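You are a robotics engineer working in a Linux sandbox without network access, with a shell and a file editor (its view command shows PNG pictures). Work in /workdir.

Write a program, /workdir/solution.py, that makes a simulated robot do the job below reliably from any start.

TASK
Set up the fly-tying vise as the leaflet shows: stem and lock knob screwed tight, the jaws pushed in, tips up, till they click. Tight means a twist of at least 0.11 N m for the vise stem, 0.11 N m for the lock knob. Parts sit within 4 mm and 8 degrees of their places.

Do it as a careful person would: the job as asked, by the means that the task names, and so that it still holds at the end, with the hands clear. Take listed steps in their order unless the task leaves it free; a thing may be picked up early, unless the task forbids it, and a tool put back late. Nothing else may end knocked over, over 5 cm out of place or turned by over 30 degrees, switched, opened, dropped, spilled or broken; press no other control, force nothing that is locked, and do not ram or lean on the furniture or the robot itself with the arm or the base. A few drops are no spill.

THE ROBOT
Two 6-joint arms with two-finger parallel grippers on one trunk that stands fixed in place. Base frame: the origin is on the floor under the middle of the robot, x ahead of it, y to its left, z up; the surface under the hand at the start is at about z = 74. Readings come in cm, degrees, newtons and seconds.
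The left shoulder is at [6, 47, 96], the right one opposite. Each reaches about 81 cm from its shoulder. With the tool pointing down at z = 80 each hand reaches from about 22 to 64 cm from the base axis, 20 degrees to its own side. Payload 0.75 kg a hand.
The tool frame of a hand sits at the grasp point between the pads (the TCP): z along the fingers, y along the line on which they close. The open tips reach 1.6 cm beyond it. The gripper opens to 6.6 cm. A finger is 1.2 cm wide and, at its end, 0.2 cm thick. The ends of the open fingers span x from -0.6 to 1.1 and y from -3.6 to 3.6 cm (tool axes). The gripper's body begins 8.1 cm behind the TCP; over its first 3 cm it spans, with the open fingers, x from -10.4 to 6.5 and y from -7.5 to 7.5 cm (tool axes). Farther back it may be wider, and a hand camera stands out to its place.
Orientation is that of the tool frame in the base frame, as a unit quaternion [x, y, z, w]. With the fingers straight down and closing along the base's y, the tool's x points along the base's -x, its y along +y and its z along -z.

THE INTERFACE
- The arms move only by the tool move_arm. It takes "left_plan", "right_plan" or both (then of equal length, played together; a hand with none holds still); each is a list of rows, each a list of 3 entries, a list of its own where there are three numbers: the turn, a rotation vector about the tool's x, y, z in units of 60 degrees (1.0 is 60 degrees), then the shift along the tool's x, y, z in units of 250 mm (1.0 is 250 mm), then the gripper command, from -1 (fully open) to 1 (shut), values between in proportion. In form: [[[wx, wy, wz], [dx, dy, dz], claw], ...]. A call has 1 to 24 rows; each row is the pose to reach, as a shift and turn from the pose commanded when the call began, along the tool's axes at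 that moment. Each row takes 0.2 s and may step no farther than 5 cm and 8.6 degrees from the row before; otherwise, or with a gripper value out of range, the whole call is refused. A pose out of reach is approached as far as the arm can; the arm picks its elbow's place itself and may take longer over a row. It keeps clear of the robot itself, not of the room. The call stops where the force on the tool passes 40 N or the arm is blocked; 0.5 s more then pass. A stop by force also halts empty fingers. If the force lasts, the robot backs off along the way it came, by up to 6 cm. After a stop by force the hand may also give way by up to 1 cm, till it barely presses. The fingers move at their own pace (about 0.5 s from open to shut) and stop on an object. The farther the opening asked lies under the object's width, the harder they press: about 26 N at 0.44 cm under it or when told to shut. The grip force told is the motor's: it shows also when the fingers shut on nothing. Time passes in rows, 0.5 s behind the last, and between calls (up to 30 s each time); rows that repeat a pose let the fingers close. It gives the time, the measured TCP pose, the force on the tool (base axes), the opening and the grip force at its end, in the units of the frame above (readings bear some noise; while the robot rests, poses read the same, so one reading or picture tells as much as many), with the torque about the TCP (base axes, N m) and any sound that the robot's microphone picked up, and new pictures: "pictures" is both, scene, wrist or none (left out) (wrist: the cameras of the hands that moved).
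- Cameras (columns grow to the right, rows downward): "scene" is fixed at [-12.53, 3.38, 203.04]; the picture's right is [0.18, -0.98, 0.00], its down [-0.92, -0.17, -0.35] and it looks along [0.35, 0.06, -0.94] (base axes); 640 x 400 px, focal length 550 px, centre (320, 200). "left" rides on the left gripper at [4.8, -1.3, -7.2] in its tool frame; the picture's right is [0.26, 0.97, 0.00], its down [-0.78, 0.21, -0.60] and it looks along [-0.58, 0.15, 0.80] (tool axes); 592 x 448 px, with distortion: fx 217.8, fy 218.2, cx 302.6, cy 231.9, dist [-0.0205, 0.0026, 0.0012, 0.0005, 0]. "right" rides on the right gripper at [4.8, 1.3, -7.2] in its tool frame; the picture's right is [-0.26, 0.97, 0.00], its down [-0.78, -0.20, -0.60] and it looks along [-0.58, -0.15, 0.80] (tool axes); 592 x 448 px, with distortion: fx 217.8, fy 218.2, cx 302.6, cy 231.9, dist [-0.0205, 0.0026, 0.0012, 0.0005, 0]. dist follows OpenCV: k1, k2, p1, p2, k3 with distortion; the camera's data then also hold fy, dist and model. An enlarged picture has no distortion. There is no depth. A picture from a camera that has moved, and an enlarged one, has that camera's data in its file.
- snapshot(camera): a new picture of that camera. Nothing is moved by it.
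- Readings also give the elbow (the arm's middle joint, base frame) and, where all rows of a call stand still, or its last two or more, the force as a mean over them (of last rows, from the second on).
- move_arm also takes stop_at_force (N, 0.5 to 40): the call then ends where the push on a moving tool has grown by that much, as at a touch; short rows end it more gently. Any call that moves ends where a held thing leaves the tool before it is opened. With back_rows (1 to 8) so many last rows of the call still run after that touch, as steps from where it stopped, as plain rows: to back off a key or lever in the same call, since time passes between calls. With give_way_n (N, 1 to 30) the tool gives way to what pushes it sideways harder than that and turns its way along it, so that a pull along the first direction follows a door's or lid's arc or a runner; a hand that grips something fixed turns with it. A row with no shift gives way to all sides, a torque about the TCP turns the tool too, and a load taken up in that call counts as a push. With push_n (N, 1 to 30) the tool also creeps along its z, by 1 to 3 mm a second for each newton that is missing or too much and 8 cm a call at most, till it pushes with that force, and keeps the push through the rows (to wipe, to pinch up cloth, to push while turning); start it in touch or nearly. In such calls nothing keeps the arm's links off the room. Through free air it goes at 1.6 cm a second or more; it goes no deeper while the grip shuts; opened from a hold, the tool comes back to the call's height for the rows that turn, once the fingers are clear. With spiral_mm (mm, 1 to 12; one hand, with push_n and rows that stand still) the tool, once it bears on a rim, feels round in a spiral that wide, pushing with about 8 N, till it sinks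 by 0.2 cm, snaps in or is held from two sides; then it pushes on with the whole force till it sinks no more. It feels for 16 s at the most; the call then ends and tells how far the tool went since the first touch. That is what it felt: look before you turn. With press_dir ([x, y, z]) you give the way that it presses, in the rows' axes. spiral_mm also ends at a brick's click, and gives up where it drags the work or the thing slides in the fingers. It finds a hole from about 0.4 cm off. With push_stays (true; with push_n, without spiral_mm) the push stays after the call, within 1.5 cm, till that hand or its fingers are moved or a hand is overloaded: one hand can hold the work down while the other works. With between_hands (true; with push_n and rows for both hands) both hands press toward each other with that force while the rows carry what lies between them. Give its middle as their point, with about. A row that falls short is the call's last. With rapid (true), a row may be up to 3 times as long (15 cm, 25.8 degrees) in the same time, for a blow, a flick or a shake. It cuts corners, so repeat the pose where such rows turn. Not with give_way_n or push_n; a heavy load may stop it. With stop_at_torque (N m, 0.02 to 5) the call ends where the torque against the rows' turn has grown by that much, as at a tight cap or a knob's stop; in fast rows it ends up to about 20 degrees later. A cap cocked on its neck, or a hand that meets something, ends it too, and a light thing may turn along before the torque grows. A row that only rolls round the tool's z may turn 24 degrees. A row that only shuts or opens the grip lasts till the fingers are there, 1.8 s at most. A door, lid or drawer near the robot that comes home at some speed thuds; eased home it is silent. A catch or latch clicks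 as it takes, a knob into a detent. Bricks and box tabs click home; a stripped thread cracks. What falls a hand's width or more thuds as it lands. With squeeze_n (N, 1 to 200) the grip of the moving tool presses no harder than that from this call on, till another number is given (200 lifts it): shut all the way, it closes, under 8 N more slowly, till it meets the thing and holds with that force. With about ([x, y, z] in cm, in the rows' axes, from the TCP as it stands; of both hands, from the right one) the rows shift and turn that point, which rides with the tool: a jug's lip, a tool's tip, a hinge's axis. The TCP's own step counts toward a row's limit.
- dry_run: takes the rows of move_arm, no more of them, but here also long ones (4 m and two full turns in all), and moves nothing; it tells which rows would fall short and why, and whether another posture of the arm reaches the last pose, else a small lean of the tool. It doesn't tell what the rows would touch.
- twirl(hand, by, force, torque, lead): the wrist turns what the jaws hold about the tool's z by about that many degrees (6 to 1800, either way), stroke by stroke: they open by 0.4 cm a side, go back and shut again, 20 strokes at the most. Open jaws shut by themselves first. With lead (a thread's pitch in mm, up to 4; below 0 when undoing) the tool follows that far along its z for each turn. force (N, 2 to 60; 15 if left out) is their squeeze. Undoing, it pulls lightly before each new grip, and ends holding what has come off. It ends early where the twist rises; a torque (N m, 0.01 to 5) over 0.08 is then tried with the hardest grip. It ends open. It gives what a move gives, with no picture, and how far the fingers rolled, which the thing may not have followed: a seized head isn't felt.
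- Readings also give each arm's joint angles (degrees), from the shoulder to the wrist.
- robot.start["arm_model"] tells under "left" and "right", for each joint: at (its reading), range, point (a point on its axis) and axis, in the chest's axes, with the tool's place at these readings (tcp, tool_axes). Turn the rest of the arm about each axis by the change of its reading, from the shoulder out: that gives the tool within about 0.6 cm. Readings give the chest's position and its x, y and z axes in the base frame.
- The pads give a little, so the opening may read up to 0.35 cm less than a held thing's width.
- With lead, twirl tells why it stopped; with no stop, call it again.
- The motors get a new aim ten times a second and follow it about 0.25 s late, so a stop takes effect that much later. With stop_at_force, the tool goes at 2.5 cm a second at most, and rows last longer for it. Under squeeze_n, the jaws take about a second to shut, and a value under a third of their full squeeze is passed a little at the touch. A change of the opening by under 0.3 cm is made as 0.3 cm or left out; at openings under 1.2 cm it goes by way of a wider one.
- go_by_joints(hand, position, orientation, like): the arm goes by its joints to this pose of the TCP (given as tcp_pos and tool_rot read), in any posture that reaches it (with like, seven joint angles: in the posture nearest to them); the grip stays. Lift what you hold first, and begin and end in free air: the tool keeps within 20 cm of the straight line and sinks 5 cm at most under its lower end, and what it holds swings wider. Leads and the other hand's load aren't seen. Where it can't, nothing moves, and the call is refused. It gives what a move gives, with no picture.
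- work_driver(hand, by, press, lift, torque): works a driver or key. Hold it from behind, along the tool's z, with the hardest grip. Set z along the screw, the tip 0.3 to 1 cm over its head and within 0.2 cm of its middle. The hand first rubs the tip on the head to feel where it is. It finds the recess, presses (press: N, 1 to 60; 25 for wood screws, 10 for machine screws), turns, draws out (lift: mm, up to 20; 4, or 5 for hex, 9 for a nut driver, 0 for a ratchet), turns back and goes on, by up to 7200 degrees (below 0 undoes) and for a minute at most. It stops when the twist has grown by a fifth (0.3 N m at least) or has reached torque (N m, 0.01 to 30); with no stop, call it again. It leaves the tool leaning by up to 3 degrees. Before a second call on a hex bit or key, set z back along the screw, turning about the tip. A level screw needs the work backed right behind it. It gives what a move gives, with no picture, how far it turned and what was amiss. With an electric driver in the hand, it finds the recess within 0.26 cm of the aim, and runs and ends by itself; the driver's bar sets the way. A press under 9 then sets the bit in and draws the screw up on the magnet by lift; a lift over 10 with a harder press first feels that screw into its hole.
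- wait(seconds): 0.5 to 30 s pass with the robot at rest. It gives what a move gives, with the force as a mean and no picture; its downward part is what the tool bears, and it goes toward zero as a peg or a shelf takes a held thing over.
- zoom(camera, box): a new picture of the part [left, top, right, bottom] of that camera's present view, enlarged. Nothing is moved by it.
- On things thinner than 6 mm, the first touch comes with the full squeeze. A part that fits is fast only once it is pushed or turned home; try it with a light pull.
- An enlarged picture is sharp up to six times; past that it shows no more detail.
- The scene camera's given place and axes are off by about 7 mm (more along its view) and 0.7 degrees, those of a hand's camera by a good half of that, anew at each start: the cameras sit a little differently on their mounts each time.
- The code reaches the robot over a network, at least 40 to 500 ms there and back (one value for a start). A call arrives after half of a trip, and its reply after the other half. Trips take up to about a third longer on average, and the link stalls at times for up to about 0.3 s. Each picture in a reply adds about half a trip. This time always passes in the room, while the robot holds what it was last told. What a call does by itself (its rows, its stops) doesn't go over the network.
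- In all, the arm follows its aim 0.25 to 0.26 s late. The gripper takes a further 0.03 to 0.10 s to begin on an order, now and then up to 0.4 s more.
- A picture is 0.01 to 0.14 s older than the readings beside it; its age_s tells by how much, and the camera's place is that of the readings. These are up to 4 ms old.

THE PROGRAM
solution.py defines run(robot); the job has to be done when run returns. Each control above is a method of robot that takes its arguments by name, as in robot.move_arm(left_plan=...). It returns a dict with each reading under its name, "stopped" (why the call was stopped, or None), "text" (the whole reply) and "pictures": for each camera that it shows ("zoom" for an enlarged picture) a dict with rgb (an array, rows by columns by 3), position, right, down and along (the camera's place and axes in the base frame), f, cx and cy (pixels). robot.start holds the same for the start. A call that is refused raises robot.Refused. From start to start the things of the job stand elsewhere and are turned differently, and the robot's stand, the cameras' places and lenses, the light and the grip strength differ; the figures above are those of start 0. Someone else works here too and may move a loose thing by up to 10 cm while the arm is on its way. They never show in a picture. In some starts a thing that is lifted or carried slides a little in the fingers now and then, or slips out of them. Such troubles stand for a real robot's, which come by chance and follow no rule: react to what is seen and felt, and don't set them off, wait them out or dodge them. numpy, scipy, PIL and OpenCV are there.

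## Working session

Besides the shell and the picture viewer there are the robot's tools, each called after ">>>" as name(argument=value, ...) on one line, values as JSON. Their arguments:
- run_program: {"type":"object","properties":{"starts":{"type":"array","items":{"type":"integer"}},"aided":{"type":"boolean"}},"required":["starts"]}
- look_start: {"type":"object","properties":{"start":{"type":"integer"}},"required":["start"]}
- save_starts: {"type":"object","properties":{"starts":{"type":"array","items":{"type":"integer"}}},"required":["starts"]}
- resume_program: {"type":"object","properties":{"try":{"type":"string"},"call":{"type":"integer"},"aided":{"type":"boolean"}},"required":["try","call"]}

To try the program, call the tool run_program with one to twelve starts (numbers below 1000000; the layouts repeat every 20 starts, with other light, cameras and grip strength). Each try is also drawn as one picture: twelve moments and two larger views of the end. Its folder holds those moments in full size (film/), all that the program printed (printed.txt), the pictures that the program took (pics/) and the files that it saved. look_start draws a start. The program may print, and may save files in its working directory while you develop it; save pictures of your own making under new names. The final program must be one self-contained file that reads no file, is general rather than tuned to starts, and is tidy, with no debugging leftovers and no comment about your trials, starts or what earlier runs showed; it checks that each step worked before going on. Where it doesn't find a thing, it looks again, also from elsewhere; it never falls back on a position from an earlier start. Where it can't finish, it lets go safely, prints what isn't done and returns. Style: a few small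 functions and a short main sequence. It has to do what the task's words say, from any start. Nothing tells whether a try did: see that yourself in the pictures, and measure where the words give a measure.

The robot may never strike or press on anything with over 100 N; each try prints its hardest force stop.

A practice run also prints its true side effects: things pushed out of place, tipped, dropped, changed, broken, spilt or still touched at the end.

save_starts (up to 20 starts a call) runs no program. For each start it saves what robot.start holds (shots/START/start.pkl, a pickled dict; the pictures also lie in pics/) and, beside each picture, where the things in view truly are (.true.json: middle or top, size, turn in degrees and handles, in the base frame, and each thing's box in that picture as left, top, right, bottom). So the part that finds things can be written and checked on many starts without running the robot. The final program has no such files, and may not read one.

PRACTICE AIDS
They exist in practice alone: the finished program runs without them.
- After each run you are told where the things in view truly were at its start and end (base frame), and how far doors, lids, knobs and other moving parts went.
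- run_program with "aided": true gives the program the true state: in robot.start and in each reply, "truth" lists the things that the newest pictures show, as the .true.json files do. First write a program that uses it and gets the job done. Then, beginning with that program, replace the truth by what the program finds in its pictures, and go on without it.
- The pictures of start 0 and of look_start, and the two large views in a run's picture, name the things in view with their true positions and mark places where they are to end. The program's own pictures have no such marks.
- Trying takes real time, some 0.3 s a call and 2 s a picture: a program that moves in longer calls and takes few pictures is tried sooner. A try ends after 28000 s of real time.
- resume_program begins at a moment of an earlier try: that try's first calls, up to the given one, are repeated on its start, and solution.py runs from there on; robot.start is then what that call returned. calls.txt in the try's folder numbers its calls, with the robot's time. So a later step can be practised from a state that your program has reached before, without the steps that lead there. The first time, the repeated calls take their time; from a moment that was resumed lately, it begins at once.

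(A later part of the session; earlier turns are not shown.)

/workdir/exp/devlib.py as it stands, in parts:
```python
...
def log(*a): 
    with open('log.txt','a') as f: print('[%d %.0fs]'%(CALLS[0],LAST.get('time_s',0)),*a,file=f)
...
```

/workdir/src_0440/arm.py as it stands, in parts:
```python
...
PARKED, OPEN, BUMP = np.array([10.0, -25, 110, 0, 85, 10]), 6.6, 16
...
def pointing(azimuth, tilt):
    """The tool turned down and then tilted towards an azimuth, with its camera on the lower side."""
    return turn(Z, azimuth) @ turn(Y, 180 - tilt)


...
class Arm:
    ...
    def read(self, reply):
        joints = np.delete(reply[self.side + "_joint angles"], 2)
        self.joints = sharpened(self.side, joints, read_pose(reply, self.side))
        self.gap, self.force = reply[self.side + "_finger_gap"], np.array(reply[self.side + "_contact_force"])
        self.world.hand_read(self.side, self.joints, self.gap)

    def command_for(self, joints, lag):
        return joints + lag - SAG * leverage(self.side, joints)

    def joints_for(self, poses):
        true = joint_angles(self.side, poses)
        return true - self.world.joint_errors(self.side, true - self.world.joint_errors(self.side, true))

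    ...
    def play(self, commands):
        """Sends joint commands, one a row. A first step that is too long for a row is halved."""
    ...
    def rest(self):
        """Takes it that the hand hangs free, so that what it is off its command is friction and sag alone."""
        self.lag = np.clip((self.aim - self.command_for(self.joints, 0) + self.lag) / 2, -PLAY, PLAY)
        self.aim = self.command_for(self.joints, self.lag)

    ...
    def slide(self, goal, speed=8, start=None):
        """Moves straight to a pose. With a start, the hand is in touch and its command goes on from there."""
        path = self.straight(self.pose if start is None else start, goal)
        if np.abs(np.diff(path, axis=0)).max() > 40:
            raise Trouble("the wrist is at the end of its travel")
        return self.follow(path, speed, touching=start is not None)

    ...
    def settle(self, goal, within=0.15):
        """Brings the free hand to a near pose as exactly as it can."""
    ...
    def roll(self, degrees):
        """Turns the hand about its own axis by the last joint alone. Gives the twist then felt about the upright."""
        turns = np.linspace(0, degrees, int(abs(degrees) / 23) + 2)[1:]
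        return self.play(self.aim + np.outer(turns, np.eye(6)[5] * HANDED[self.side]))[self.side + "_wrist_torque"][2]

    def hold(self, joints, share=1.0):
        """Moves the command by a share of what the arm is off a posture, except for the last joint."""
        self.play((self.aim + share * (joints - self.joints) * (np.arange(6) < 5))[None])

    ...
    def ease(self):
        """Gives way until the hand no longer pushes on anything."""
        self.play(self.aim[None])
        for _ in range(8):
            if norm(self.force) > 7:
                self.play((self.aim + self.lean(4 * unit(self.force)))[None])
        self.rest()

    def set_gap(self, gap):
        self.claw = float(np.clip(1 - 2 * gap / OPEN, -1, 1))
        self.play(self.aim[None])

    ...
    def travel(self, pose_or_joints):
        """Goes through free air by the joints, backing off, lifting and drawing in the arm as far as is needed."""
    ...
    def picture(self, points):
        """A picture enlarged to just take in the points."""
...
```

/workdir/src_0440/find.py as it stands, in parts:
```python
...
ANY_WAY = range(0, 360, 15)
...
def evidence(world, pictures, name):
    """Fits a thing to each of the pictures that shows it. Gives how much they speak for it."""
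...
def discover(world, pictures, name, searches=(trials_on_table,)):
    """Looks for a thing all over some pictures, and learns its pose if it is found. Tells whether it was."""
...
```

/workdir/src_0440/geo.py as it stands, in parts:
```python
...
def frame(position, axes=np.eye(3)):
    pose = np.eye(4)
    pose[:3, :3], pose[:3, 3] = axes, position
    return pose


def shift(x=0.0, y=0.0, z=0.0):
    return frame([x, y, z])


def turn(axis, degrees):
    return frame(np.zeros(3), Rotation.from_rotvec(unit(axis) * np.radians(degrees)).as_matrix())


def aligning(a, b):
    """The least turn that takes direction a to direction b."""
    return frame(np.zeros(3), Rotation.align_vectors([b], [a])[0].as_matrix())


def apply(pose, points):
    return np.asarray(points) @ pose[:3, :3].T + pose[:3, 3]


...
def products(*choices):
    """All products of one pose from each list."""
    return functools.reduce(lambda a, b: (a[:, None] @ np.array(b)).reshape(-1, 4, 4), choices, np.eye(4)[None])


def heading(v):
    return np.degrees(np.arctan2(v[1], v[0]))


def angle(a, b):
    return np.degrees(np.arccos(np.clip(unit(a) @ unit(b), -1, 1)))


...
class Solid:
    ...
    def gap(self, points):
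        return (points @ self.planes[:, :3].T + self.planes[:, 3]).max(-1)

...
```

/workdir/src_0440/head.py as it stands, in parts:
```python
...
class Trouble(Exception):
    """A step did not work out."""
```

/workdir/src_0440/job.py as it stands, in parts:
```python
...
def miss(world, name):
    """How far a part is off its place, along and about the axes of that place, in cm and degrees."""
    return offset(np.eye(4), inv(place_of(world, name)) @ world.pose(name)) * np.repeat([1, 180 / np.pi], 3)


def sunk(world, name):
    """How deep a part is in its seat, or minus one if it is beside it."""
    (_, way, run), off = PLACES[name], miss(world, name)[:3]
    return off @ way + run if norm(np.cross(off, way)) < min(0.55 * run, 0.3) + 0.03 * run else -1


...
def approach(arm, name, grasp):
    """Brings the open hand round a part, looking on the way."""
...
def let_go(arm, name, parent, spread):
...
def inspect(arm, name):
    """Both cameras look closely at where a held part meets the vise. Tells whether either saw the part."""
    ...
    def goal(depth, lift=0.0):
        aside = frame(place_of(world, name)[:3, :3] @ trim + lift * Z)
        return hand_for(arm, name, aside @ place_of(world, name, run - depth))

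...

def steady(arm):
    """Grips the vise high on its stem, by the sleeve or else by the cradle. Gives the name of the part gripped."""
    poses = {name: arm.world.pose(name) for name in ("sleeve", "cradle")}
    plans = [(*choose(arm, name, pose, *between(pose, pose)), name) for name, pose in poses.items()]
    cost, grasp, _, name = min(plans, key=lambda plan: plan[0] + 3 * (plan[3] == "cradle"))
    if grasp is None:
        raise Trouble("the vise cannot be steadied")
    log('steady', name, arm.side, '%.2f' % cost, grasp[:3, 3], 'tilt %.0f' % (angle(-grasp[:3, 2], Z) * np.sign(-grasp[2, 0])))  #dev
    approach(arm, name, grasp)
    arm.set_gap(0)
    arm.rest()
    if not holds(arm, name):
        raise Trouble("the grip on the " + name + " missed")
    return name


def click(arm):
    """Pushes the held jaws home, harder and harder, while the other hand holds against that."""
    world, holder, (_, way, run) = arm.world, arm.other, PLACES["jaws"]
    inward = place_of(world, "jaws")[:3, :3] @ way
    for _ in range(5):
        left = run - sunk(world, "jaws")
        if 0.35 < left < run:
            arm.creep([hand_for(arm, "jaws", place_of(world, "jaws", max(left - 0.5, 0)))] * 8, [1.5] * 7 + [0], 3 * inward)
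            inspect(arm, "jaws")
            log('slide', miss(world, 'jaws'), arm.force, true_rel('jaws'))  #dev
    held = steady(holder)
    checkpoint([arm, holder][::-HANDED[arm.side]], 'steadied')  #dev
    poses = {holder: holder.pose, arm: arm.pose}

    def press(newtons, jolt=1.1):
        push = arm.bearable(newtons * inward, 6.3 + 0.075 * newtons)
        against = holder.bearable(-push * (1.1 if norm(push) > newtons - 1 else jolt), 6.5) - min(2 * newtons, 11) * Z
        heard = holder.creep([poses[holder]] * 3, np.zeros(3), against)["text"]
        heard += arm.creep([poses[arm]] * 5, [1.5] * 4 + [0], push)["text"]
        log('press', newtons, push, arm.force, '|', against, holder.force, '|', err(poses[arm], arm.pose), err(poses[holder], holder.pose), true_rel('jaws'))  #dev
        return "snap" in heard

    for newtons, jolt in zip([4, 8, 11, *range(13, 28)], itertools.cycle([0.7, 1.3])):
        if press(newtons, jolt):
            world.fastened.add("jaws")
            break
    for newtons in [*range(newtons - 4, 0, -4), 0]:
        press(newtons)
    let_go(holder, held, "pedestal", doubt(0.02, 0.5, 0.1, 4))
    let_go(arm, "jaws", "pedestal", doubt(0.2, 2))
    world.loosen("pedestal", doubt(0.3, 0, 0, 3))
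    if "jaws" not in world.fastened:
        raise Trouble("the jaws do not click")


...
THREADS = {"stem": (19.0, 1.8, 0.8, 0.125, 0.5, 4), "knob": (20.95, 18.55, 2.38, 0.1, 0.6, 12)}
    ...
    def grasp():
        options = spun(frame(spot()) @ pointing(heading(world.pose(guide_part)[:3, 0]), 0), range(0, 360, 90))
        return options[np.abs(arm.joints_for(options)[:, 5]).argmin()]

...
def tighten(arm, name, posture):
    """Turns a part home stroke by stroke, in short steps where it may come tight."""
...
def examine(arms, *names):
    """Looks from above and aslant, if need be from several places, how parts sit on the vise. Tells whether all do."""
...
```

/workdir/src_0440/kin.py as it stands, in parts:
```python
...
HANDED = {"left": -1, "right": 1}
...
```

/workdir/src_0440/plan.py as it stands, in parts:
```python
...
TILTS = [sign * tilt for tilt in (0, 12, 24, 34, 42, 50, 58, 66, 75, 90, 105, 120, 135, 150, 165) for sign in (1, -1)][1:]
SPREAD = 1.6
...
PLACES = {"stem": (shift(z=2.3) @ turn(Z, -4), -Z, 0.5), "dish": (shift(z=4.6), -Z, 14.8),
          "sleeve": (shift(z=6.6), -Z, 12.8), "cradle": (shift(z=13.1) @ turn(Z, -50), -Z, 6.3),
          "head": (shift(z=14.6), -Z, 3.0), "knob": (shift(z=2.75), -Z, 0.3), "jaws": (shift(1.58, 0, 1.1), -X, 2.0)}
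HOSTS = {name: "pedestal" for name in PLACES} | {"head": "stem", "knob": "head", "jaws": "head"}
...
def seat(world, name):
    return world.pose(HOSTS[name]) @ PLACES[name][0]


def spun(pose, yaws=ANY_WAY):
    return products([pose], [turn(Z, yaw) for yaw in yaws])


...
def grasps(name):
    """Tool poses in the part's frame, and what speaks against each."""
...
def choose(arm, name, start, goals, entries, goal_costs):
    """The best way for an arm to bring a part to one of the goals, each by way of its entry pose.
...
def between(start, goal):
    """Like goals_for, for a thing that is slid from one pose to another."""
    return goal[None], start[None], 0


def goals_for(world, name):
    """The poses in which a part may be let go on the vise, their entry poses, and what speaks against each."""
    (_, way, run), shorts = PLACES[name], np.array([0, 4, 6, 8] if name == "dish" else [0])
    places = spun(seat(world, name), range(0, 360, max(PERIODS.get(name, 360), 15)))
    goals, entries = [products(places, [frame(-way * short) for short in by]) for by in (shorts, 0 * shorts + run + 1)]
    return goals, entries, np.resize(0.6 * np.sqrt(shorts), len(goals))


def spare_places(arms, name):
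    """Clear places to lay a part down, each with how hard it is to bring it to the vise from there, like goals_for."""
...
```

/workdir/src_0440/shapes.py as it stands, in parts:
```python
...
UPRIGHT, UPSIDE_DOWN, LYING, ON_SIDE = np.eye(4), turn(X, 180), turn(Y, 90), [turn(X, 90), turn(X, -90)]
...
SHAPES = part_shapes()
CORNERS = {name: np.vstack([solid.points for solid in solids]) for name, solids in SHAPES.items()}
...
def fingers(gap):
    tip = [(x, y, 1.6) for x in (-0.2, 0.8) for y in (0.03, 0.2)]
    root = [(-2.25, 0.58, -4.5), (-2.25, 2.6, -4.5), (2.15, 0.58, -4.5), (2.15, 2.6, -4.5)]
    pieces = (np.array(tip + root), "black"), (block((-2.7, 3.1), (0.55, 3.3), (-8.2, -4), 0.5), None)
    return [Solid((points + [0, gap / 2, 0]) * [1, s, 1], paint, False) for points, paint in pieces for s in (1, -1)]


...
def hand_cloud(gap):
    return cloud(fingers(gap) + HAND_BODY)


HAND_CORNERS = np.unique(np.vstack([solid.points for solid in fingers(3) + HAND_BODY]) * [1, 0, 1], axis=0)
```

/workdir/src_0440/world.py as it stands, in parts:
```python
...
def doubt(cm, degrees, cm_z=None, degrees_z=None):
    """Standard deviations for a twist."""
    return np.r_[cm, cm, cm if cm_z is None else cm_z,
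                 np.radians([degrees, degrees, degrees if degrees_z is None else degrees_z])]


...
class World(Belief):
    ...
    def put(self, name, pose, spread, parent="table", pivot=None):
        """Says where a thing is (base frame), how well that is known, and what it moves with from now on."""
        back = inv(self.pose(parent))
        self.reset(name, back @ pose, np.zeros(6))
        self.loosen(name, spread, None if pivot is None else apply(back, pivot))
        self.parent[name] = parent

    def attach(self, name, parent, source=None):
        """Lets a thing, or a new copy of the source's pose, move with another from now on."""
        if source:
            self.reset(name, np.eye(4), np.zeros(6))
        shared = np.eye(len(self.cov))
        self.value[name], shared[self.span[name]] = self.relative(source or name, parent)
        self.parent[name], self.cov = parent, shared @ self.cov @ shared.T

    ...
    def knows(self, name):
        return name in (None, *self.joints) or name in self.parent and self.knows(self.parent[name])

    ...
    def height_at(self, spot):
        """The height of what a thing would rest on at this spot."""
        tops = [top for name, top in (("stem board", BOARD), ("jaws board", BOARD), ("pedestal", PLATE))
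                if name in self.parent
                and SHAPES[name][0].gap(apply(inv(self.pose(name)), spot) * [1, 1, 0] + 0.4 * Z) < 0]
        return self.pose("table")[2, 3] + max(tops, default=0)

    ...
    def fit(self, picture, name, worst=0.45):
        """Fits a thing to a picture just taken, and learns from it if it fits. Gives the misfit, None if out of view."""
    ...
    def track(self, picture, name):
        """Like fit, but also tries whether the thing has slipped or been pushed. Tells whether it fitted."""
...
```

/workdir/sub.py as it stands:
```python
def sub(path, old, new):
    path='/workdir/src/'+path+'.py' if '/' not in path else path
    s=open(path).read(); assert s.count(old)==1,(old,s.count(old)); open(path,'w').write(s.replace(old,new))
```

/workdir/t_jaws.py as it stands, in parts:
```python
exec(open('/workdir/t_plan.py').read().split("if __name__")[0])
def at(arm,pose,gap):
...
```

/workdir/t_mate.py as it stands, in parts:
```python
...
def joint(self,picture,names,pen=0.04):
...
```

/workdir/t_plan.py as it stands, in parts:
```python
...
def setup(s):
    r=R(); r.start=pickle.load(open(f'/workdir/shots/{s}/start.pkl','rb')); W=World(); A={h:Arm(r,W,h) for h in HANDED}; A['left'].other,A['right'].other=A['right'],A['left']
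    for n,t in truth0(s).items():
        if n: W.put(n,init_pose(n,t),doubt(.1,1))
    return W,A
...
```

```bash
cd /workdir && cat > /tmp/ed.py <<'E'
from sub import sub
sub('head','import contextlib','import collections\nimport contextlib')
# ---- handles
sub('plan','''# For each part: the points at which it is gripped, the best first, its width there, and the sides from which the hand may come.
HANDLES = {"pedestal": ([2.3 * Z], 2.76, ANY_WAY), "stem": ([4.5 * Z, 6.5 * Z, 8.5 * Z], 1.2, ANY_WAY),
           "dish": ([Z], 2.2, ANY_WAY), "sleeve": ([5.5 * Z, 4 * Z], 1.8, ANY_WAY), "cradle": ([Z], 2.18, ANY_WAY),
           "head": ([1.1 * Z + 0.3 * X], 2.34, (0, 180)), "knob": ([Z], 2.38, ANY_WAY), "jaws": ([3.9 * X], 1.52, (0, 180))}
''','''# Where a part may be gripped: round about the z of this pose, or flat across its y. Some handles are makeshift ones.
Handle = collections.namedtuple("Handle", "pose width cost flat", defaults=(0, False))
MAKESHIFT = 1.5
HANDLES = {"pedestal": [Handle(shift(z=2.3), 2.76)], "dish": [Handle(shift(z=1), 2.2)], "knob": [Handle(shift(z=1), 2.38)],
           "stem": [Handle(shift(z=4.5 + up), 1.2, 0.08 * up) for up in (0, 2, 4)],
           "sleeve": [Handle(shift(z=5.5), 1.8), Handle(shift(z=4), 1.8, 0.16)],
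           "cradle": [Handle(shift(z=1), 2.18), *[Handle(shift(x, 0, 1.1) @ LYING, 0.34, MAKESHIFT + x / 20) for x in (3, 7)]],
           "head": [Handle(shift(0.3, 0, 1.1), 2.34, 0, True), Handle(shift(2.4, 0, 1.1) @ ON_SIDE[0], 2.16, MAKESHIFT, True)],
           "jaws": [Handle(shift(3.9), 1.52, 0, True), Handle(shift(3.9, 0, 0.23) @ ON_SIDE[0], 2.0, MAKESHIFT, True)]}
''')
sub('plan','SPREAD = 1.6\n','')
sub('plan','"knob": (shift(z=2.75), -Z, 0.3)','"knob": (shift(z=2.8), -Z, 0.27)')
sub('plan','''def grasps(name):
    """Tool poses in the part's frame, and what speaks against each."""
    points, _, sides = HANDLES[name]
    poses = products([frame(point) for point in points], spun(np.eye(4), sides), [pointing(0, t) for t in TILTS],
                     [shift(-0.2, 0, -depth) for depth in (0, 0.5, 0.9, 1.15)])
    rank, blind = np.arange(len(poses)) * len(points) // len(poses), poses[:, 2, 0] > 0.3
    costs = np.resize([0, 0.08, 0.2, 0.56], len(poses)) + 0.16 * rank + 0.35 * blind
    on_rest = (poses[:, 2, 3] + (poses[:, 2, :3] @ HAND_CORNERS.T).min(1) < -0.58) & (name == "jaws")
    return poses, np.where(on_rest, np.inf, costs)
''','''def grasps(name, firm):
    """Tool poses in the part's frame, and what speaks against each."""
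    poses, costs = [], []
    for handle in [handle for handle in HANDLES[name] if handle.cost < MAKESHIFT or not firm]:
        ways = products(spun(handle.pose, (0, 180) if handle.flat else ANY_WAY), [pointing(0, t) for t in TILTS],
                        [shift(-0.2, 0, -depth) for depth in (0, 0.5, 0.9, 1.15)])
        on_rest = (ways[:, 2, 3] + (ways[:, 2, :3] @ HAND_CORNERS.T).min(1) < -0.58) & (handle is HANDLES["jaws"][0])
        poses.append(ways[~on_rest])
        costs.append((handle.cost + np.resize([0, 0.08, 0.2, 0.56], len(ways)) + 0.35 * (ways[:, 2, 0] > 0.3))[~on_rest])
    return np.concatenate(poses), np.concatenate(costs)


def handle_at(name, grasp):
    return min(HANDLES[name], key=lambda h: norm(h.pose[:3, 3] - grasp[:3, 3]) + 3 * abs(h.pose[:3, 2] @ grasp[:3, 1]))
''')
sub('plan','''    world, (points, width, _), hand = arm.world, HANDLES[name], pose @ grasp
    open_hand, limbs = hand_cloud(width + SPREAD), [s for s in SHAPES[name] if s.gap(np.array(points)).min() > 0.95]
''','''    world, (held, width, *_), hand = arm.world, handle_at(name, grasp), pose @ grasp
    open_hand, limbs = hand_cloud(width + SPREAD), [solid for solid in SHAPES[name] if solid.gap(held[:3, 3]) > 0.95]
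''')
sub('plan','def choose(arm, name, start, goals, entries, goal_costs):','def choose(arm, name, start, goals, entries, goal_costs, firm=False):')
sub('plan','(options, costs), needed = grasps(name), 0','(options, costs), needed = grasps(name, firm), 0')
# ---- arm
sub('arm','PARKED, OPEN, BUMP = np.array([10.0, -25, 110, 0, 85, 10]), 6.6, 16','PARKED, OPEN, SPREAD, BUMP = np.array([10.0, -25, 110, 0, 85, 10]), 6.6, 1.6, 16')
sub('arm','self.lag, self.claw, self.wood, self.other, self.latest = np.zeros(6), -1.0, None, None, None','self.lag, self.claw, self.width, self.wood, self.other, self.latest = np.zeros(6), -1.0, 0, None, None, None')
sub('arm','''    def hold(self, joints, share=1.0):
        """Moves the command by a share of what the arm is off a posture, except for the last joint."""
        self.play((self.aim + share * (joints - self.joints) * (np.arange(6) < 5))[None])

''','''    def relax(self):
        """Sets the command midway in the joints' friction, so that the hand stays put when it is jolted."""
        self.lag = np.zeros(6)
        self.play(self.command_for(self.joints, self.lag)[None])

''')
sub('arm','''    def clearance(self, path, most=3.0):''','''    def open_for(self, width):
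        self.width = width
        self.set_gap(width + SPREAD)

    def holds(self):
        return max(self.width - 0.55, 0.1) < self.gap < self.width + 0.3

    def clearance(self, path, most=3.0):''')
sub('arm','''        fitted = [world.track(picture, name) for name in names]
''','''        fitted = [world.track(picture, name, names[:k]) for k, name in enumerate(names)]
''')
sub('world','''    def track(self, picture, name):
        """Like fit, but also tries whether the thing has slipped or been pushed. Tells whether it fitted."""
''','''    def track(self, picture, name, fitted=()):
        """Like fit, but also tries whether the thing has slipped or been pushed. Tells whether it fitted.

        If that has shifted the camera, the things fitted to the picture before are fitted again."""
''')
sub('world','''                trials.append((misfit + 0.05 * np.sqrt(stray), trial))''','''                trials.append((misfit + 0.06 * stray, stray, trial))''')
sub('world','''        if trials:
            self.__dict__ = min(trials, key=lambda trial: trial[0])[1].__dict__
        return bool(trials)''','''        _, stray, best = min(trials, default=(0, 0, self))
        self.__dict__ = best.__dict__
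        for other in fitted:
            if stray and self.parent[other] != picture.side:
                self.fit(picture, other)
        return bool(trials)''')
sub('find','''            if showing and evidence(trial, showing, name) < 0.08:
                discover(world, pictures, name)''','''            if evidence(trial, showing, name) > 0.08:
                world.__dict__ = trial.__dict__
            elif showing:
                discover(world, pictures, name)''')
# ---- job
sub('job','< min(0.55 * run, 0.3) + 0.03 * run else -1','< 0.3 + 0.03 * run else -1')
sub('job','''    arm.set_gap(HANDLES[name][1] + SPREAD)
    arm.travel(world.pose(name) @ grasp @ shift(z=-7))''','''    arm.open_for(handle_at(name, grasp).width)
    arm.travel(world.pose(name) @ grasp @ shift(z=-7))''')
sub('job','''def holds(arm, name):
    return -0.55 < arm.gap - HANDLES[name][1] < 0.3


def grip(arm, name):
    """Shuts the hand on a part, which then lies squarely between the fingers."""
    world, (points, _, sides) = arm.world, HANDLES[name]
    arm.set_gap(0)
    arm.rest()
    log('grip', name, arm.gap, (inv(arm.pose) @ world.pose(name))[:3, 3])  #dev
    if not holds(arm, name):
        raise Trouble("the grip on the " + name + " missed")
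    pose = inv(arm.pose) @ world.pose(name)
    handle = min(apply(pose, points), key=norm)
    across = pose[:3, :3] @ (pose[1, :3] * ([1, 1, 0] if len(sides) > 2 else Y))
    pose = frame(handle * [1, 0, 1]) @ aligning(across, Y) @ frame(-handle) @ pose
    spread = np.r_[0.15, 0.07, 0.15, np.radians([1.2, 3, 1.2])]
    world.put(name, arm.pose @ pose, spread, arm.side, apply(arm.pose, handle))
''','''def grip(arm, name, grasp):
    """Brings the hand round a part and shuts it."""
    approach(arm, name, grasp)
    arm.set_gap(0)
    arm.rest()
    log('grip', name, arm.gap, (inv(arm.pose) @ arm.world.pose(name))[:3, 3])  #dev
    if not arm.holds():
        raise Trouble("the grip on the " + name + " missed")


def centre_in_hand(arm, name, handle):
    """Takes it that a part which has just been gripped lies squarely between the fingers."""
    pose = inv(arm.pose) @ arm.world.pose(name)
    held = pose @ handle.pose
    across = held[:3, :3] @ (held[1, :3] * (Y if handle.flat else X + Y))
    pose = frame(held[:3, 3] * (X + Z)) @ aligning(across, Y) @ frame(-held[:3, 3]) @ pose
    spread = np.r_[0.15, 0.07, 0.15, np.radians([1.2, 3, 1.2])]
    arm.world.put(name, arm.pose @ pose, spread, arm.side, (arm.pose @ held)[:3, 3])
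''')
sub('job','''    approach(arm, name, grasp)
    grip(arm, name)
    return arm''','''    grip(arm, name, grasp)
    centre_in_hand(arm, name, handle_at(name, grasp))
    return arm''')
sub('job','''    world.attach(name, parent)
    arm.set_gap(HANDLES[name][1] + SPREAD)
''','''    world.attach(name, parent)
    arm.open_for(arm.width)
''')
sub('job','''    approach(arm, "pedestal", grasp)
    arm.set_gap(0)
''','''    grip(arm, "pedestal", grasp)
''')
sub('job','    arm.set_gap(HANDLES["pedestal"][1] + SPREAD)\n','    arm.open_for(arm.width)\n')
sub('job','margin=4) for looker in (arm.other, arm)])','margin=4) for looker in (arm, arm.other)])')
sub('job','enough, level = min(0.7 * run, 0.45), way[2] == 0','enough, level = min(0.6 * run, 0.45), way[2] == 0')
sub('job','''    for _ in range(8):
        arm.slide(goal(-0.9), 5)
        if not inspect(arm, name):
            raise Trouble("the " + name + " is not in the hand")
''','''    for pecks in range(8):
        arm.slide(goal(-0.9), 5)
        if not inspect(arm, name):
            raise Trouble("the " + name + " is not in the hand")
        log('backed', name, miss(world, name), arm.force)  #dev
        if pecks and name in THREADS and sunk(world, name) > -0.1:
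            # It no longer lifts off, so the thread has caught.
            return arm.ease()
''')
sub('job','*between(pose, pose)), name) for name','*between(pose, pose), firm=True), name) for name')
sub('job','''    approach(arm, name, grasp)
    arm.set_gap(0)
    arm.rest()
    if not holds(arm, name):
        raise Trouble("the grip on the " + name + " missed")
    return name''','''    grip(arm, name, grasp)
    return name''')
sub('job','"knob": (20.95,','"knob": (20.85,')
sub('job','Gives the posture to turn it in."""','Gives the pose to turn it in."""')
sub('job','    arm.set_gap(width + SPREAD)\n    arm.travel(grasp()','    arm.open_for(width)\n    arm.travel(grasp()')
sub('job','    return arm.joints_for(grasp())\n','    return grasp()\n')
sub('job','def tighten(arm, name, posture):','def tighten(arm, name, grasp):')
sub('job','''    centre, twist, strained = arm.pose[:2, 3], 0, 0
    arm.play(arm.command_for(posture, 0)[None])
''','''    twist = strained = 0
    arm.relax()
''')
sub('job','''            arm.set_gap(width + 1.4)
            arm.roll(-270)
            arm.hold(posture, 0.7)
            arm.set_gap(0)
''','''            arm.open_for(width)
            arm.roll(-270)
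            arm.settle(grasp @ turn(Z, heading((inv(grasp) @ arm.pose)[:3, 0])) @ shift(-0.1), 0.3)
            arm.relax()
            arm.set_gap(0)
''')
sub('job','if norm(arm.pose[:2, 3] - centre) > 0.8:','if norm((arm.pose - grasp)[:2, 3]) > 0.9:')
sub('job',"arm.gap, arm.pose[2, 3]), arm.pose[:2, 3] - centre)","arm.gap, arm.pose[2, 3]), (arm.pose - grasp)[:3, 3])")
sub('job','''            arm.set_gap(width + SPREAD)
            return arm.rest()''','''            arm.open_for(width)
            return arm.rest()''')
sub('job','== arm.side and holds(arm, name):','== arm.side and arm.holds():')
sub('job','arm.set_gap(max(arm.gap + 0.8, HANDLES[name][1] + SPREAD))','arm.set_gap(max(arm.gap + 0.8, arm.width + SPREAD))')
sub('job','''    if world.parent.get(name) == "pedestal" and (name in world.fastened or examine(arms, name)):
        return
''','''    if world.knows(name) and world.knows(HOSTS[name]) and world.parent[name] != "table" and norm(miss(world, name)[:2]) < 4:
        world.attach(name, "pedestal")
        if name in world.fastened or examine(arms, name):
            return
''')
sub('job','    for _ in range(20):\n        try:\n            if troubles','    for _ in range(30):\n        try:\n            if troubles')
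sub('job','if sum(troubles) > 5:','if sum(troubles) > 7:')
E
python3 /tmp/ed.py && grep -n 'HANDLES\|holds(' src/*.py t_plan.py t_jaws.py | cut -c1-150; cat t_plan.py; cut -c1-220 /tmp/jaws2.txt | head -22
```

```text
src/arm.py:187:    def holds(self):
src/job.py:105:    if not arm.holds():
src/job.py:485:        if world.parent.get(name) == arm.side and arm.holds():
src/plan.py:6:HANDLES = {"pedestal": [Handle(shift(z=2.3), 2.76)], "dish": [Handle(shift(z=1), 2.2)], "knob": [Handle(shift(z=1), 2.38)],
src/plan.py:36:    for handle in [handle for handle in HANDLES[name] if handle.cost < MAKESHIFT or not firm]:
src/plan.py:39:        on_rest = (ways[:, 2, 3] + (ways[:, 2, :3] @ HAND_CORNERS.T).min(1) < -0.58) & (handle is HANDLES["jaws"][0])
src/plan.py:46:    return min(HANDLES[name], key=lambda h: norm(h.pose[:3, 3] - grasp[:3, 3]) + 3 * abs(h.pose[:3, 2] @ grasp[:3, 1]))
exec(open('/workdir/dev1.py').read())
class R: pass
only=lambda g: between(g,g)
def setup(s):
    r=R(); r.start=pickle.load(open(f'/workdir/shots/{s}/start.pkl','rb')); W=World(); A={h:Arm(r,W,h) for h in HANDED}; A['left'].other,A['right'].other=A['right'],A['left']
    for n,t in truth0(s).items():
        if n: W.put(n,init_pose(n,t),doubt(.1,1))
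    return W,A
def fmt(h,c,g): return '-' if g is None else '%s%.1f t%.0f'%(h[0],c,angle(-g[:3,2],Z)*np.sign(-g[2,0]+1e-9))
if __name__=='__main__':
  for s in map(int,sys.argv[1:]):
    W,A=setup(s); P=W.pose('pedestal'); out=[]; t0=time.time()
    for n,(pl,way,run) in PLACES.items():
        G=goals_for(W,n); res=[]
        for h in HANDED:
            c,g,goal=choose(A[h],n,W.pose(n),*G)
            res.append(fmt(h,c,g)+(' +%.0f'%(goal[2,3]-(P@pl)[2,3]) if n=='dish' and g is not None else ''))
        if n=='dish': res+=['again '+fmt(h,*choose(A[h],n,P@pl@shift(z=6),*only(P@pl))[:2]) for h in HANDED]
        out.append(n+' '+'/'.join(res)); W.put(n,P@(pl if n!='stem' else shift(z=1.8)),doubt(.1,1))
    print(s,'rL %.0f rR %.0f'%tuple(norm((P[:3,3]-shoulder(h))[:2]) for h in HANDED),'aL %.0f aR %.0f'%tuple(wrap(heading(P[:3,0])-heading(P[:3,3]-shoulder(h))) for h in HANDED),' | '.join(out),'%.0fs'%(time.time()-t0),flush=True)
0 l0.9 t0 sl r2.5 t75 z5.9 cr r3.2 t-90 z0.8 | cradle l5.2 t90 r3.2 t-90 r3.5 t90 l3.9 t-90 | dish - - 5s
1 l0.8 t12 sl r0.9 t58 z5.7 cr r1.5 t75 z1.4 | cradle l1.1 t75 l1.1 t75 l1.1 t75 r1.9 t90 | dish r2.0 t66 r1.8 t75 8s
2 l1.3 t-12 sl r0.8 t75 z5.7 cr r1.9 t90 z1.2 | cradle l1.0 t-90 l1.0 t-90 l1.0 t-90 l1.2 t-90 | dish l1.2 t58 l1.2 t58 10s
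3 l0.8 t-12 sl r4.3 t90 z5.7 cr r4.7 t-90 z0.8 | cradle l2.7 t-90 l1.5 t-90 l1.6 t-90 l1.9 t-90 | dish l1.2 t-58 l0.9 t-58 6s
4 l1.1 t-12 sl r0.8 t75 z5.7 cr r1.8 t90 z1.2 | cradle l1.0 t-90 l0.9 t-90 l1.0 t-90 l1.2 t-90 | dish l1.3 t58 l1.3 t58 10s
5 l0.8 t12 sl r2.1 t75 z5.8 cr r2.7 t75 z1.5 | cradle l4.3 t90 r2.9 t90 r2.8 t-90 l3.4 t90 | dish l6.5 t-50 l5.4 t-50 5s
6 l0.8 t12 sl r0.9 t66 z5.7 cr r1.5 t75 z1.4 | cradle r1.6 t75 r1.4 t75 r1.6 t90 r1.9 t-90 | dish r4.1 t50 l5.3 t-50 7s
7 l0.8 t12 sl r2.7 t75 z5.9 cr r3.2 t75 z1.5 | cradle r6.7 t-75 l2.8 t90 r3.1 t75 l4.3 t90 | dish - - 6s
8 l0.9 t-12 sl r0.7 t66 z4.2 cr r1.7 t75 z1.5 | cradle l1.7 t75 l1.3 t-90 l1.4 t75 l1.7 t90 | dish l1.9 t50 l1.9 t50 12s
9 l0.8 t12 sl r3.6 t58 z6.1 cr r3.5 t75 z1.4 | cradle l1.3 t75 l1.2 t90 l1.2 t90 l1.6 t75 | dish l3.3 t50 l4.9 t50 6s
10 l0.8 t12 sl r3.0 t75 z5.9 cr r3.3 t75 z1.5 | cradle - l3.1 t90 r3.3 t75 l4.1 t90 | dish - - 5s
11 l1.0 t0 sl r1.5 t75 z5.8 cr r2.7 t90 z1.2 | cradle l3.3 t-90 r2.6 t-90 l1.6 t90 l3.4 t-90 | dish l3.0 t-58 l1.7 t-58 8s
12 l0.9 t12 sl r1.3 t75 z5.8 cr r2.2 t90 z1.2 | cradle l1.0 t-90 l0.9 t-90 l1.0 t-90 l1.2 t-90 | dish l1.5 t66 l1.3 t66 8s
13 l0.8 t12 sl r3.9 t75 z4.5 cr r4.8 t90 z1.2 | cradle l2.0 t75 l1.7 t-75 l1.2 t-75 l1.2 t-75 | dish l0.7 t-58 l1.0 t-58 7s
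14 l1.0 t-12 sl r1.3 t75 z5.7 cr r2.3 t90 z1.2 | cradle l1.2 t-75 l1.2 t-90 l1.2 t-75 l1.3 t-75 | dish l1.0 t58 l1.1 t58 8s
15 l1.2 t-12 sl r0.9 t58 z5.7 cr r1.2 t75 z1.3 | cradle r1.8 t-75 r1.4 t75 r1.3 t75 r1.7 t-75 | dish r2.7 t58 r4.1 t50 8s
16 l0.8 t-12 sl r2.3 t75 z5.8 cr r3.3 t-90 z0.8 | cradle l4.5 t90 r3.4 t-90 l3.1 t90 l3.1 t-90 | dish l4.4 t-50 l3.8 t-50 5s
17 l0.8 t12 sl r1.3 t66 z5.7 cr r2.8 t75 z1.4 | cradle l1.1 t-90 l1.8 t-90 l2.6 t-75 l4.5 t-90 | dish l5.1 t50 l5.9 t-50 7s
18 l1.4 t-12 sl r0.6 t75 z5.7 cr r2.0 t90 z1.2 | cradle l1.1 t-90 l1.1 t-90 l1.2 t-90 l1.4 t-90 | dish l1.1 t58 l1.1 t58 11s
19 l0.7 t12 sl r1.3 t66 z5.7 cr r1.6 t75 z1.4 | cradle l1.1 t75 l1.1 t75 r1.6 t75 l1.9 t75 | dish r2.1 t66 r2.4 t66 7s
```

```bash
cd /workdir && cat > /tmp/ed.py <<'E'
from sub import sub
sub('plan','def grasps(name, firm):','def grasps(name):')
sub('plan','    for handle in [handle for handle in HANDLES[name] if handle.cost < MAKESHIFT or not firm]:','    for handle in HANDLES[name]:')
sub('plan','goal_costs, firm=False):','goal_costs):')
sub('plan','grasps(name, firm), 0','grasps(name), 0')
s=open('src/job.py').read()
a=s.index('def steady(arm):'); b=s.index('def click(arm):')
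s=s[:a]+'''def steady(arm):
    """Grips the vise by the sleeve on its stem."""
    pose = arm.world.pose("sleeve")
    grasp = choose(arm, "sleeve", pose, *between(pose, pose))[1]
    if grasp is None:
        raise Trouble("the vise cannot be steadied")
    log('steady', arm.side, grasp[:3, 3], 'tilt %.0f' % (angle(-grasp[:3, 2], Z) * np.sign(-grasp[2, 0])))  #dev
    grip(arm, "sleeve", grasp)


'''+s[b:]
open('src/job.py','w').write(s)
sub('job','    held = steady(holder)\n','    steady(holder)\n')
sub('job','let_go(holder, held, ','let_go(holder, "sleeve", ')
E
python3 /tmp/ed.py && cat t_jaws.py && cat > t_side.py <<'E'
exec(open('/workdir/t_plan.py').read().split("if __name__")[0])
def log(*a): pass
def f2(h,n,c,g): return '-' if g is None else '%s%.1f h%d'%(h[0],c,[x is handle_at(n,g) for x in HANDLES[n]].index(True))
for s in map(int,sys.argv[1:]):
    W,A=setup(s); arms=list(A.values()); P=W.pose('pedestal'); out=[]; t0=time.time()
    for n in PLACES:
        if n in ('cradle','head','jaws'):
            p0=W.pose(n); res=[]
            for side in ON_SIDE[n=='head':]:
                p=frame(p0[:3,3]*[1,1,0])@turn(Z,heading(p0[:3,0]))@side
                p=shift(z=W.height_at(p0[:3,3])-apply(p,CORNERS[n])[:,2].min())@p
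                W.put(n,p,doubt(.1,1)); r=[f2(h,n,*choose(A[h],n,p,*goals_for(W,n))[:2]) for h in HANDED]
                if r==['-','-']:
                    pl=spare_places(arms,n); r+=['via']+[f2(h,n,*choose(A[h],n,p,*pl)[:2]) for h in HANDED]
                res.append('/'.join(r))
            out.append(n+' '+', '.join(res))
        W.put(n,seat(W,n)@shift(z=-0.5*(n=='stem')-0.6*(n=='knob')),doubt(.1,1),'pedestal')
    g=seat(W,'cradle'); res=[]
    for y in (-15,15):
        res.append('/'.join(f2(h,'cradle',*choose(A[h],'cradle',g@turn(Z,y),*between(g@turn(Z,y),g))[:2]) for h in HANDED))
    print(s,' | '.join(out),'| swivel',res,'%.0fs'%(time.time()-t0),flush=True)
E
export OMP_NUM_THREADS=1 OPENBLAS_NUM_THREADS=1; (timeout 550 python3 t_side.py 0 1 2 3 4 5 6 7 8 9 > /tmp/s0.txt 2>&1 & timeout 550 python3 t_side.py 10 11 12 13 14 15 16 17 18 19 > /tmp/s1.txt 2>&1; wait); cat /tmp/s0.txt /tmp/s1.txt
```

```text
exec(open('/workdir/t_plan.py').read().split("if __name__")[0])
def at(arm,pose,gap):
    arm.joints=joint_angles(arm.side,pose); arm.gap=gap; arm.world.hand_read(arm.side,arm.joints,gap)
for s in map(int,sys.argv[1:]):
    W,A=setup(s); P=W.pose('pedestal'); out=[]; t0=time.time()
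    o=(P[:3,3]-shoulder('left'))*[1,1,0]
    if norm(o)>FARTHEST: W.put('pedestal',frame(unit(o)*(FARTHEST-.7)-o)@P,doubt(.1,1)); P=W.pose('pedestal')
    j0=W.pose('jaws')
    for n,(pl,way,run) in PLACES.items():
        if n=='stem': W.put(n,P@shift(z=1.8),doubt(.1,1),'pedestal')
        elif n=='knob': W.put(n,P@shift(z=18.55),doubt(.1,1),'pedestal')
        elif n!='jaws': W.put(n,seat(W,n),doubt(.1,1),'pedestal')
    for a in A.values(): at(a,hand_pose(a.side,PARKED),6.6)
    p,h=A['left'],A['right']; goal=seat(W,'jaws')
    c,g,_=choose(p,'jaws',W.pose('jaws'),*goals_for(W,'jaws'))
    at(p,goal@g,1.52); W.put('jaws',goal,doubt(.1,1),'left'); res=fmt('left',c,g)
    for n in 'sleeve','cradle':
        c2,g2,_=choose(h,n,W.pose(n),*only(W.pose(n))); res+=' %s %s'%(n[:2],fmt('right',c2,g2))+(' z%.1f'%g2[2,3] if g2 is not None else '')
    W.put('jaws',goal,doubt(.1,1),'pedestal'); at(p,hand_pose('left',PARKED),6.6)
    for n,yaws in (('cradle',(-25,-6,6,20)),('dish',(-10,10))):
        res+=' | '+n
        for y in yaws:
            W.put(n,seat(W,n)@turn(Z,y),doubt(.1,1),'pedestal')
            b=min([(*choose(a,n,W.pose(n),*between(W.pose(n),seat(W,n))),a.side) for a in A.values()],key=lambda x:x[0]); res+=' '+fmt(b[3],b[0],b[1])
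        W.put(n,seat(W,n),doubt(.1,1),'pedestal')
    print(s,res,'%.0fs'%(time.time()-t0),flush=True)
0 cradle l1.8 h0/-, l1.5 h0/- | head -/-/via/l9.1 h1/r8.7 h1 | jaws l3.8 h1/-, l6.0 h1/- | swivel ['l4.8 h0/-', 'l3.3 h0/r6.9 h0'] 19s
1 cradle l2.5 h0/-, -/-/via/-/- | head -/-/via/l10.5 h1/r10.0 h1 | jaws l2.8 h1/-, l6.1 h1/- | swivel ['l1.2 h0/r2.0 h0', 'l1.3 h0/r1.8 h0'] 10s
2 cradle l2.5 h0/-, l1.8 h0/- | head -/-/via/l10.4 h1/- | jaws l2.8 h1/-, l7.2 h1/- | swivel ['l1.0 h0/r1.8 h0', 'l1.1 h0/r1.8 h0'] 9s
3 cradle -/-/via/-/-, l1.3 h0/- | head -/-/via/l10.2 h1/r10.0 h1 | jaws -/-/via/l9.9 h1/-, l5.5 h1/- | swivel ['l1.8 h0/r3.4 h2', 'l1.8 h0/r3.4 h2'] 19s
4 cradle l2.2 h0/-, l1.3 h0/- | head -/r4.7 h1 | jaws l2.9 h1/-, -/-/via/-/- | swivel ['l1.0 h0/r1.8 h0', 'l1.1 h0/r1.7 h0'] 8s
5 cradle l1.5 h0/-, l2.6 h1/- | head -/-/via/l9.2 h1/r9.0 h1 | jaws l3.7 h1/-, l6.1 h1/- | swivel ['l3.3 h0/r3.0 h0', 'l3.5 h0/r3.4 h0'] 15s
6 cradle l1.2 h0/-, l2.6 h1/- | head -/-/via/l10.7 h1/r9.9 h1 | jaws l3.7 h1/-, l5.9 h1/- | swivel ['l4.1 h1/r1.6 h0', 'l3.9 h0/r1.7 h0'] 8s
7 cradle l1.1 h0/-, l1.9 h0/- | head -/-/via/l10.0 h1/r10.3 h1 | jaws l3.2 h1/-, l5.6 h1/- | swivel ['l4.1 h1/r3.3 h0', 'l4.2 h0/r3.6 h0'] 15s
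8 cradle l1.2 h0/-, l4.1 h2/- | head -/r4.3 h1 | jaws l2.9 h1/-, -/-/via/l10.0 h1/- | swivel ['l1.3 h0/r2.2 h1', 'l2.0 h0/r2.4 h1'] 15s
9 cradle l2.8 h1/-, -/-/via/l3.4 h0/- | head -/-/via/l10.3 h1/r10.2 h1 | jaws l2.8 h1/-, l5.8 h1/- | swivel ['l1.3 h0/-', 'l1.7 h0/-'] 40s
10 cradle l1.4 h0/-, l3.9 h1/- | head -/-/via/l10.2 h1/r10.3 h1 | jaws l3.4 h1/-, l5.3 h1/- | swivel ['l2.1 h2/r6.8 h0', 'l2.1 h2/r6.2 h0'] 14s
11 cradle l3.2 h1/-, l2.3 h0/- | head -/-/via/l11.0 h1/r8.4 h1 | jaws -/-/via/-/-, l5.4 h1/- | swivel ['l3.1 h0/r3.1 h2', 'l3.5 h0/r3.1 h2'] 19s
12 cradle l2.4 h0/-, l1.3 h0/- | head -/r5.1 h1 | jaws l2.8 h1/-, l4.5 h1/- | swivel ['l1.0 h0/r2.5 h2', 'l1.2 h0/r2.5 h0'] 4s
13 cradle l6.3 h0/-, l4.1 h0/- | head -/-/via/l10.4 h1/r10.1 h1 | jaws l3.5 h1/-, l4.8 h1/- | swivel ['l2.4 h0/r2.6 h2', 'l1.2 h0/r2.8 h2'] 10s
14 cradle l1.3 h0/-, l3.3 h2/- | head -/r4.6 h1 | jaws -/-/via/-/-, -/-/via/l10.3 h1/- | swivel ['l1.2 h0/r2.7 h0', 'l1.3 h0/r2.7 h0'] 7s
15 cradle l1.2 h0/-, l3.2 h1/- | head -/-/via/l10.6 h1/r9.9 h1 | jaws l3.2 h1/-, l5.1 h1/- | swivel ['l5.1 h1/r1.6 h0', 'l2.0 h2/r1.7 h0'] 11s
16 cradle l3.1 h1/-, l2.3 h0/- | head -/-/via/l8.7 h1/r8.4 h1 | jaws -/-/via/l8.7 h1/-, l5.7 h1/- | swivel ['l3.3 h0/r7.9 h0', 'l3.2 h0/r5.3 h2'] 22s
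17 cradle l1.1 h0/-, l1.4 h0/- | head -/-/via/-/r10.5 h1 | jaws l2.8 h1/-, l4.5 h1/- | swivel ['l1.8 h0/r2.5 h2', 'l3.4 h0/r2.7 h1'] 6s
18 cradle l1.8 h0/-, l3.5 h2/- | head -/r4.5 h1 | jaws l2.9 h1/-, -/-/via/l10.2 h1/- | swivel ['l1.1 h0/r2.2 h0', 'l1.2 h0/r2.1 h0'] 10s
19 cradle l2.5 h1/-, -/-/via/-/- | head -/-/via/l10.2 h1/r10.4 h1 | jaws l2.8 h1/-, l5.8 h1/- | swivel ['l1.3 h0/r2.1 h0', 'l1.9 h0/r2.2 h0'] 12s
```

```bash
cd /workdir && cat > /tmp/ed.py <<'E'
from sub import sub
sub('geo','spacing = 0.6 if self.paint else 1.3','spacing = 1.3 if not self.paint else 0.6 if self.hull.volume > 1.1 else 0.25')
sub('plan','''               clearance(apply(grasp, hand_cloud(width)), [(np.eye(4), limbs)], 0.6) + 0.1)
''','''               clearance(apply(grasp, hand_cloud(width)), [(np.eye(4), limbs)], 0.6) + 0.1,
               *[clearance(limb.cloud, [(grasp, fingers(width))], 0.6) + 0.02 for limb in limbs if name == "cradle"])
''')
E
python3 /tmp/ed.py; export OMP_NUM_THREADS=1 OPENBLAS_NUM_THREADS=1; (timeout 550 python3 t_side.py 0 1 2 3 4 5 6 7 8 9 > /tmp/s0.txt 2>&1 & timeout 550 python3 t_plan.py `seq 0 19` > /tmp/s1.txt 2>&1; wait); cut -d'|' -f1,4 /tmp/s0.txt; cat /tmp/s1.txt
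```

```text
0 cradle l2.3 h1/-, l2.7 h1/- | swivel ['l3.3 h1/-', 'l4.6 h1/-'] 18s
1 cradle l2.7 h1/-, -/-/via/-/- | swivel ['l1.2 h0/r2.0 h0', 'l1.3 h0/r1.8 h0'] 10s
2 cradle l3.2 h2/-, l3.0 h1/- | swivel ['l1.0 h0/r2.3 h2', 'l1.3 h0/r2.4 h1'] 7s
3 cradle -/-/via/-/-, l2.4 h1/- | swivel ['l5.3 h2/r3.6 h2', 'l4.7 h0/r3.4 h2'] 15s
4 cradle l3.3 h1/-, l3.0 h1/- | swivel ['l1.0 h0/r2.2 h2', 'l1.3 h0/r2.3 h1'] 7s
5 cradle l2.8 h1/-, l2.6 h1/- | swivel ['l4.2 h1/r3.7 h0', 'l5.3 h1/r5.5 h0'] 11s
6 cradle l2.6 h1/-, l2.6 h1/- | swivel ['l4.1 h1/r1.6 h0', 'l5.2 h1/r1.7 h0'] 6s
7 cradle l2.6 h1/-, l2.8 h1/- | swivel ['l4.1 h1/r3.3 h0', 'l5.2 h1/r3.9 h0'] 13s
8 cradle l2.4 h1/-, l4.1 h2/- | swivel ['l2.5 h0/r2.2 h1', 'l2.0 h0/r2.4 h1'] 11s
9 cradle l2.8 h1/-, -/-/via/l9.9 h1/- | swivel ['l1.3 h0/-', 'l3.9 h0/-'] 30s
0 rL 50 rR 74 aL -136 aR 128 stem l0.9 t34/r1.9 t58 | dish l2.0 t-42 +0/-/again l0.9 t50/again - | sleeve l2.0 t-75/r7.7 t90 | cradle l0.7 t0/- | head l0.9 t12/- | knob -/- | jaws l0.9 t-12/- 4s
1 rL 50 rR 66 aL 129 aR 23 stem l1.8 t50/r0.8 t34 | dish l1.6 t-42 +0/-/again l0.9 t50/again r1.4 t58 | sleeve l0.4 t24/r0.7 t42 | cradle l0.9 t0/- | head l1.2 t24/r1.3 t50 | knob l1.6 t42/r1.7 t42 | jaws l0.8 t12/- 7s
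2 rL 54 rR 62 aL 41 aR -67 stem l3.7 t75/r0.6 t34 | dish l2.1 t-42 +0/-/again l0.6 t58/again r1.4 t50 | sleeve -/r1.5 t50 | cradle l0.9 t-12/- | head -/r1.9 t50 | knob l2.1 t42/r1.4 t24 | jaws l1.3 t-12/- 7s
3 rL 50 rR 74 aL -72 aR -169 stem l1.7 t50/r1.7 t50 | dish l1.5 t-50 +0/-/again l0.5 t50/again r3.3 t50 | sleeve l1.6 t90/r1.8 t75 | cradle l0.6 t0/- | head l1.5 t24/- | knob l2.4 t42/r2.0 t50 | jaws l0.8 t-12/- 6s
4 rL 52 rR 61 aL 40 aR -73 stem -/r0.6 t34 | dish l2.3 t-12 +6/-/again l0.6 t58/again r1.4 t50 | sleeve l5.8 t90/r1.6 t75 | cradle l0.9 t-12/- | head -/r2.0 t50 | knob -/r1.3 t24 | jaws l1.1 t-12/- 5s
5 rL 56 rR 73 aL -142 aR 125 stem l2.2 t66/r1.7 t50 | dish l1.8 t-42 +0/-/again l1.0 t50/again - | sleeve l0.8 t34/r1.6 t58 | cradle l1.0 t-12/- | head l1.3 t34/- | knob -/r3.3 t-50 | jaws l0.8 t12/- 3s
6 rL 52 rR 67 aL -148 aR 108 stem l3.2 t66/r0.8 t42 | dish l1.7 t-42 +0/-/again l1.0 t50/again r4.1 t50 | sleeve l0.7 t34/r0.7 t42 | cradle l1.0 t-12/- | head l1.5 t34/- | knob -/r1.4 t-50 | jaws l0.8 t12/- 5s
7 rL 48 rR 75 aL -153 aR 110 stem l1.1 t42/r2.0 t58 | dish l3.3 t50 +0/-/again l1.0 t50/again - | sleeve l0.6 t24/r1.7 t58 | cradle l0.8 t-12/- | head l0.9 t12/- | knob l1.9 t50/r1.4 t90 | jaws l0.8 t12/- 3s
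8 rL 52 rR 59 aL 88 aR -28 stem l4.7 t75/r0.6 t34 | dish l2.0 t-42 +0/-/again l1.0 t50/again r0.9 t58 | sleeve l1.2 t34/r0.4 t24 | cradle l0.8 t-12/- | head l2.4 t24/r1.2 t24 | knob l1.5 t24/r1.3 t24 | jaws l0.9 t-12/- 5s
9 rL 59 rR 76 aL 142 aR 54 stem l1.8 t66/r2.7 t58 | dish l1.7 t50 +0/-/again l1.1 t50/again - | sleeve l0.6 t24/r2.3 t66 | cradle l1.5 t-24/- | head l1.3 t24/- | knob l2.5 t42/r2.5 t58 | jaws l0.8 t12/- 3s
10 rL 59 rR 76 aL -157 aR 115 stem l2.3 t66/r2.2 t66 | dish l1.8 t-42 +0/-/again l1.2 t50/again - | sleeve l1.0 t34/r2.0 t66 | cradle l1.3 t24/- | head l1.4 t34/- | knob l2.4 t42/r2.3 t58 | jaws l0.8 t12/- 3s
11 rL 55 rR 68 aL -100 aR 161 stem -/r1.0 t42 | dish l2.0 t-42 +0/-/again l1.1 t50/again r2.0 t50 | sleeve l1.5 t50/r0.9 t50 | cradle l0.9 t12/- | head l2.1 t34/- | knob -/r1.5 t42 | jaws l1.0 t0/- 5s
12 rL 47 rR 69 aL 38 aR -69 stem l1.2 t50/r1.0 t42 | dish l1.7 t-42 +0/-/again l0.6 t58/again r2.4 t66 | sleeve l0.5 t24/r1.0 t42 | cradle l0.7 t0/- | head l1.3 t-12/- | knob -/r1.1 t90 | jaws l0.9 t12/- 4s
13 rL 40 rR 72 aL -35 aR -146 stem l1.9 t50/r1.4 t50 | dish l2.7 t-12 +6/-/again l0.8 t50/again r2.6 t50 | sleeve l0.3 t24/r1.1 t50 | cradle l0.8 t-12/- | head l1.6 t24/- | knob l2.4 t42/r1.7 t-50 | jaws l0.8 t12/- 4s
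14 rL 53 rR 69 aL 70 aR -29 stem l2.3 t66/r1.1 t50 | dish l3.0 t12 +6/-/again l0.6 t50/again r1.7 t58 | sleeve l0.6 t34/r1.1 t58 | cradle l0.4 t-12/- | head l2.2 t24/r1.4 t50 | knob l2.6 t42/r1.6 t42 | jaws l1.0 t-12/- 3s
15 rL 55 rR 67 aL -165 aR 94 stem l2.6 t58/r0.8 t34 | dish l2.0 t-42 +0/-/again l1.3 t50/again r2.7 t58 | sleeve l1.0 t34/r0.7 t42 | cradle l1.1 t-12/- | head l1.5 t34/- | knob -/r1.0 t90 | jaws l0.9 t12/- 4s
16 rL 55 rR 74 aL -122 aR 145 stem l2.5 t58/r1.7 t58 | dish l1.6 t50 +0/-/again l1.0 t50/again r6.3 t58 | sleeve l1.7 t66/r1.3 t58 | cradle l1.0 t12/- | head l1.4 t34/- | knob -/- | jaws l0.8 t-12/- 3s
17 rL 41 rR 68 aL 52 aR -65 stem l0.9 t34/r1.0 t42 | dish l1.9 t-42 +0/-/again l4.1 t50/again r3.0 t50 | sleeve l0.4 t24/r1.1 t50 | cradle l0.8 t-12/- | head l0.9 t0/- | knob l1.8 t34/r1.5 t42 | jaws l0.8 t0/- 5s
18 rL 56 rR 58 aL 57 aR -54 stem -/r0.5 t34 | dish l1.9 t-42 +0/-/again l0.7 t50/again r0.7 t50 | sleeve -/r0.4 t24 | cradle l0.8 t12/- | head -/r1.1 t34 | knob -/r1.1 t-12 | jaws l1.6 t-24/- 5s
19 rL 49 rR 69 aL 135 aR 31 stem l1.4 t50/r1.1 t50 | dish l1.7 t-42 +0/-/again l0.9 t50/again r1.7 t58 | sleeve l0.3 t24/r0.9 t42 | cradle l1.0 t-12/- | head l1.2 t12/r1.8 t50 | knob l1.7 t24/r1.6 t42 | jaws l0.7 t12/- 6s
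```

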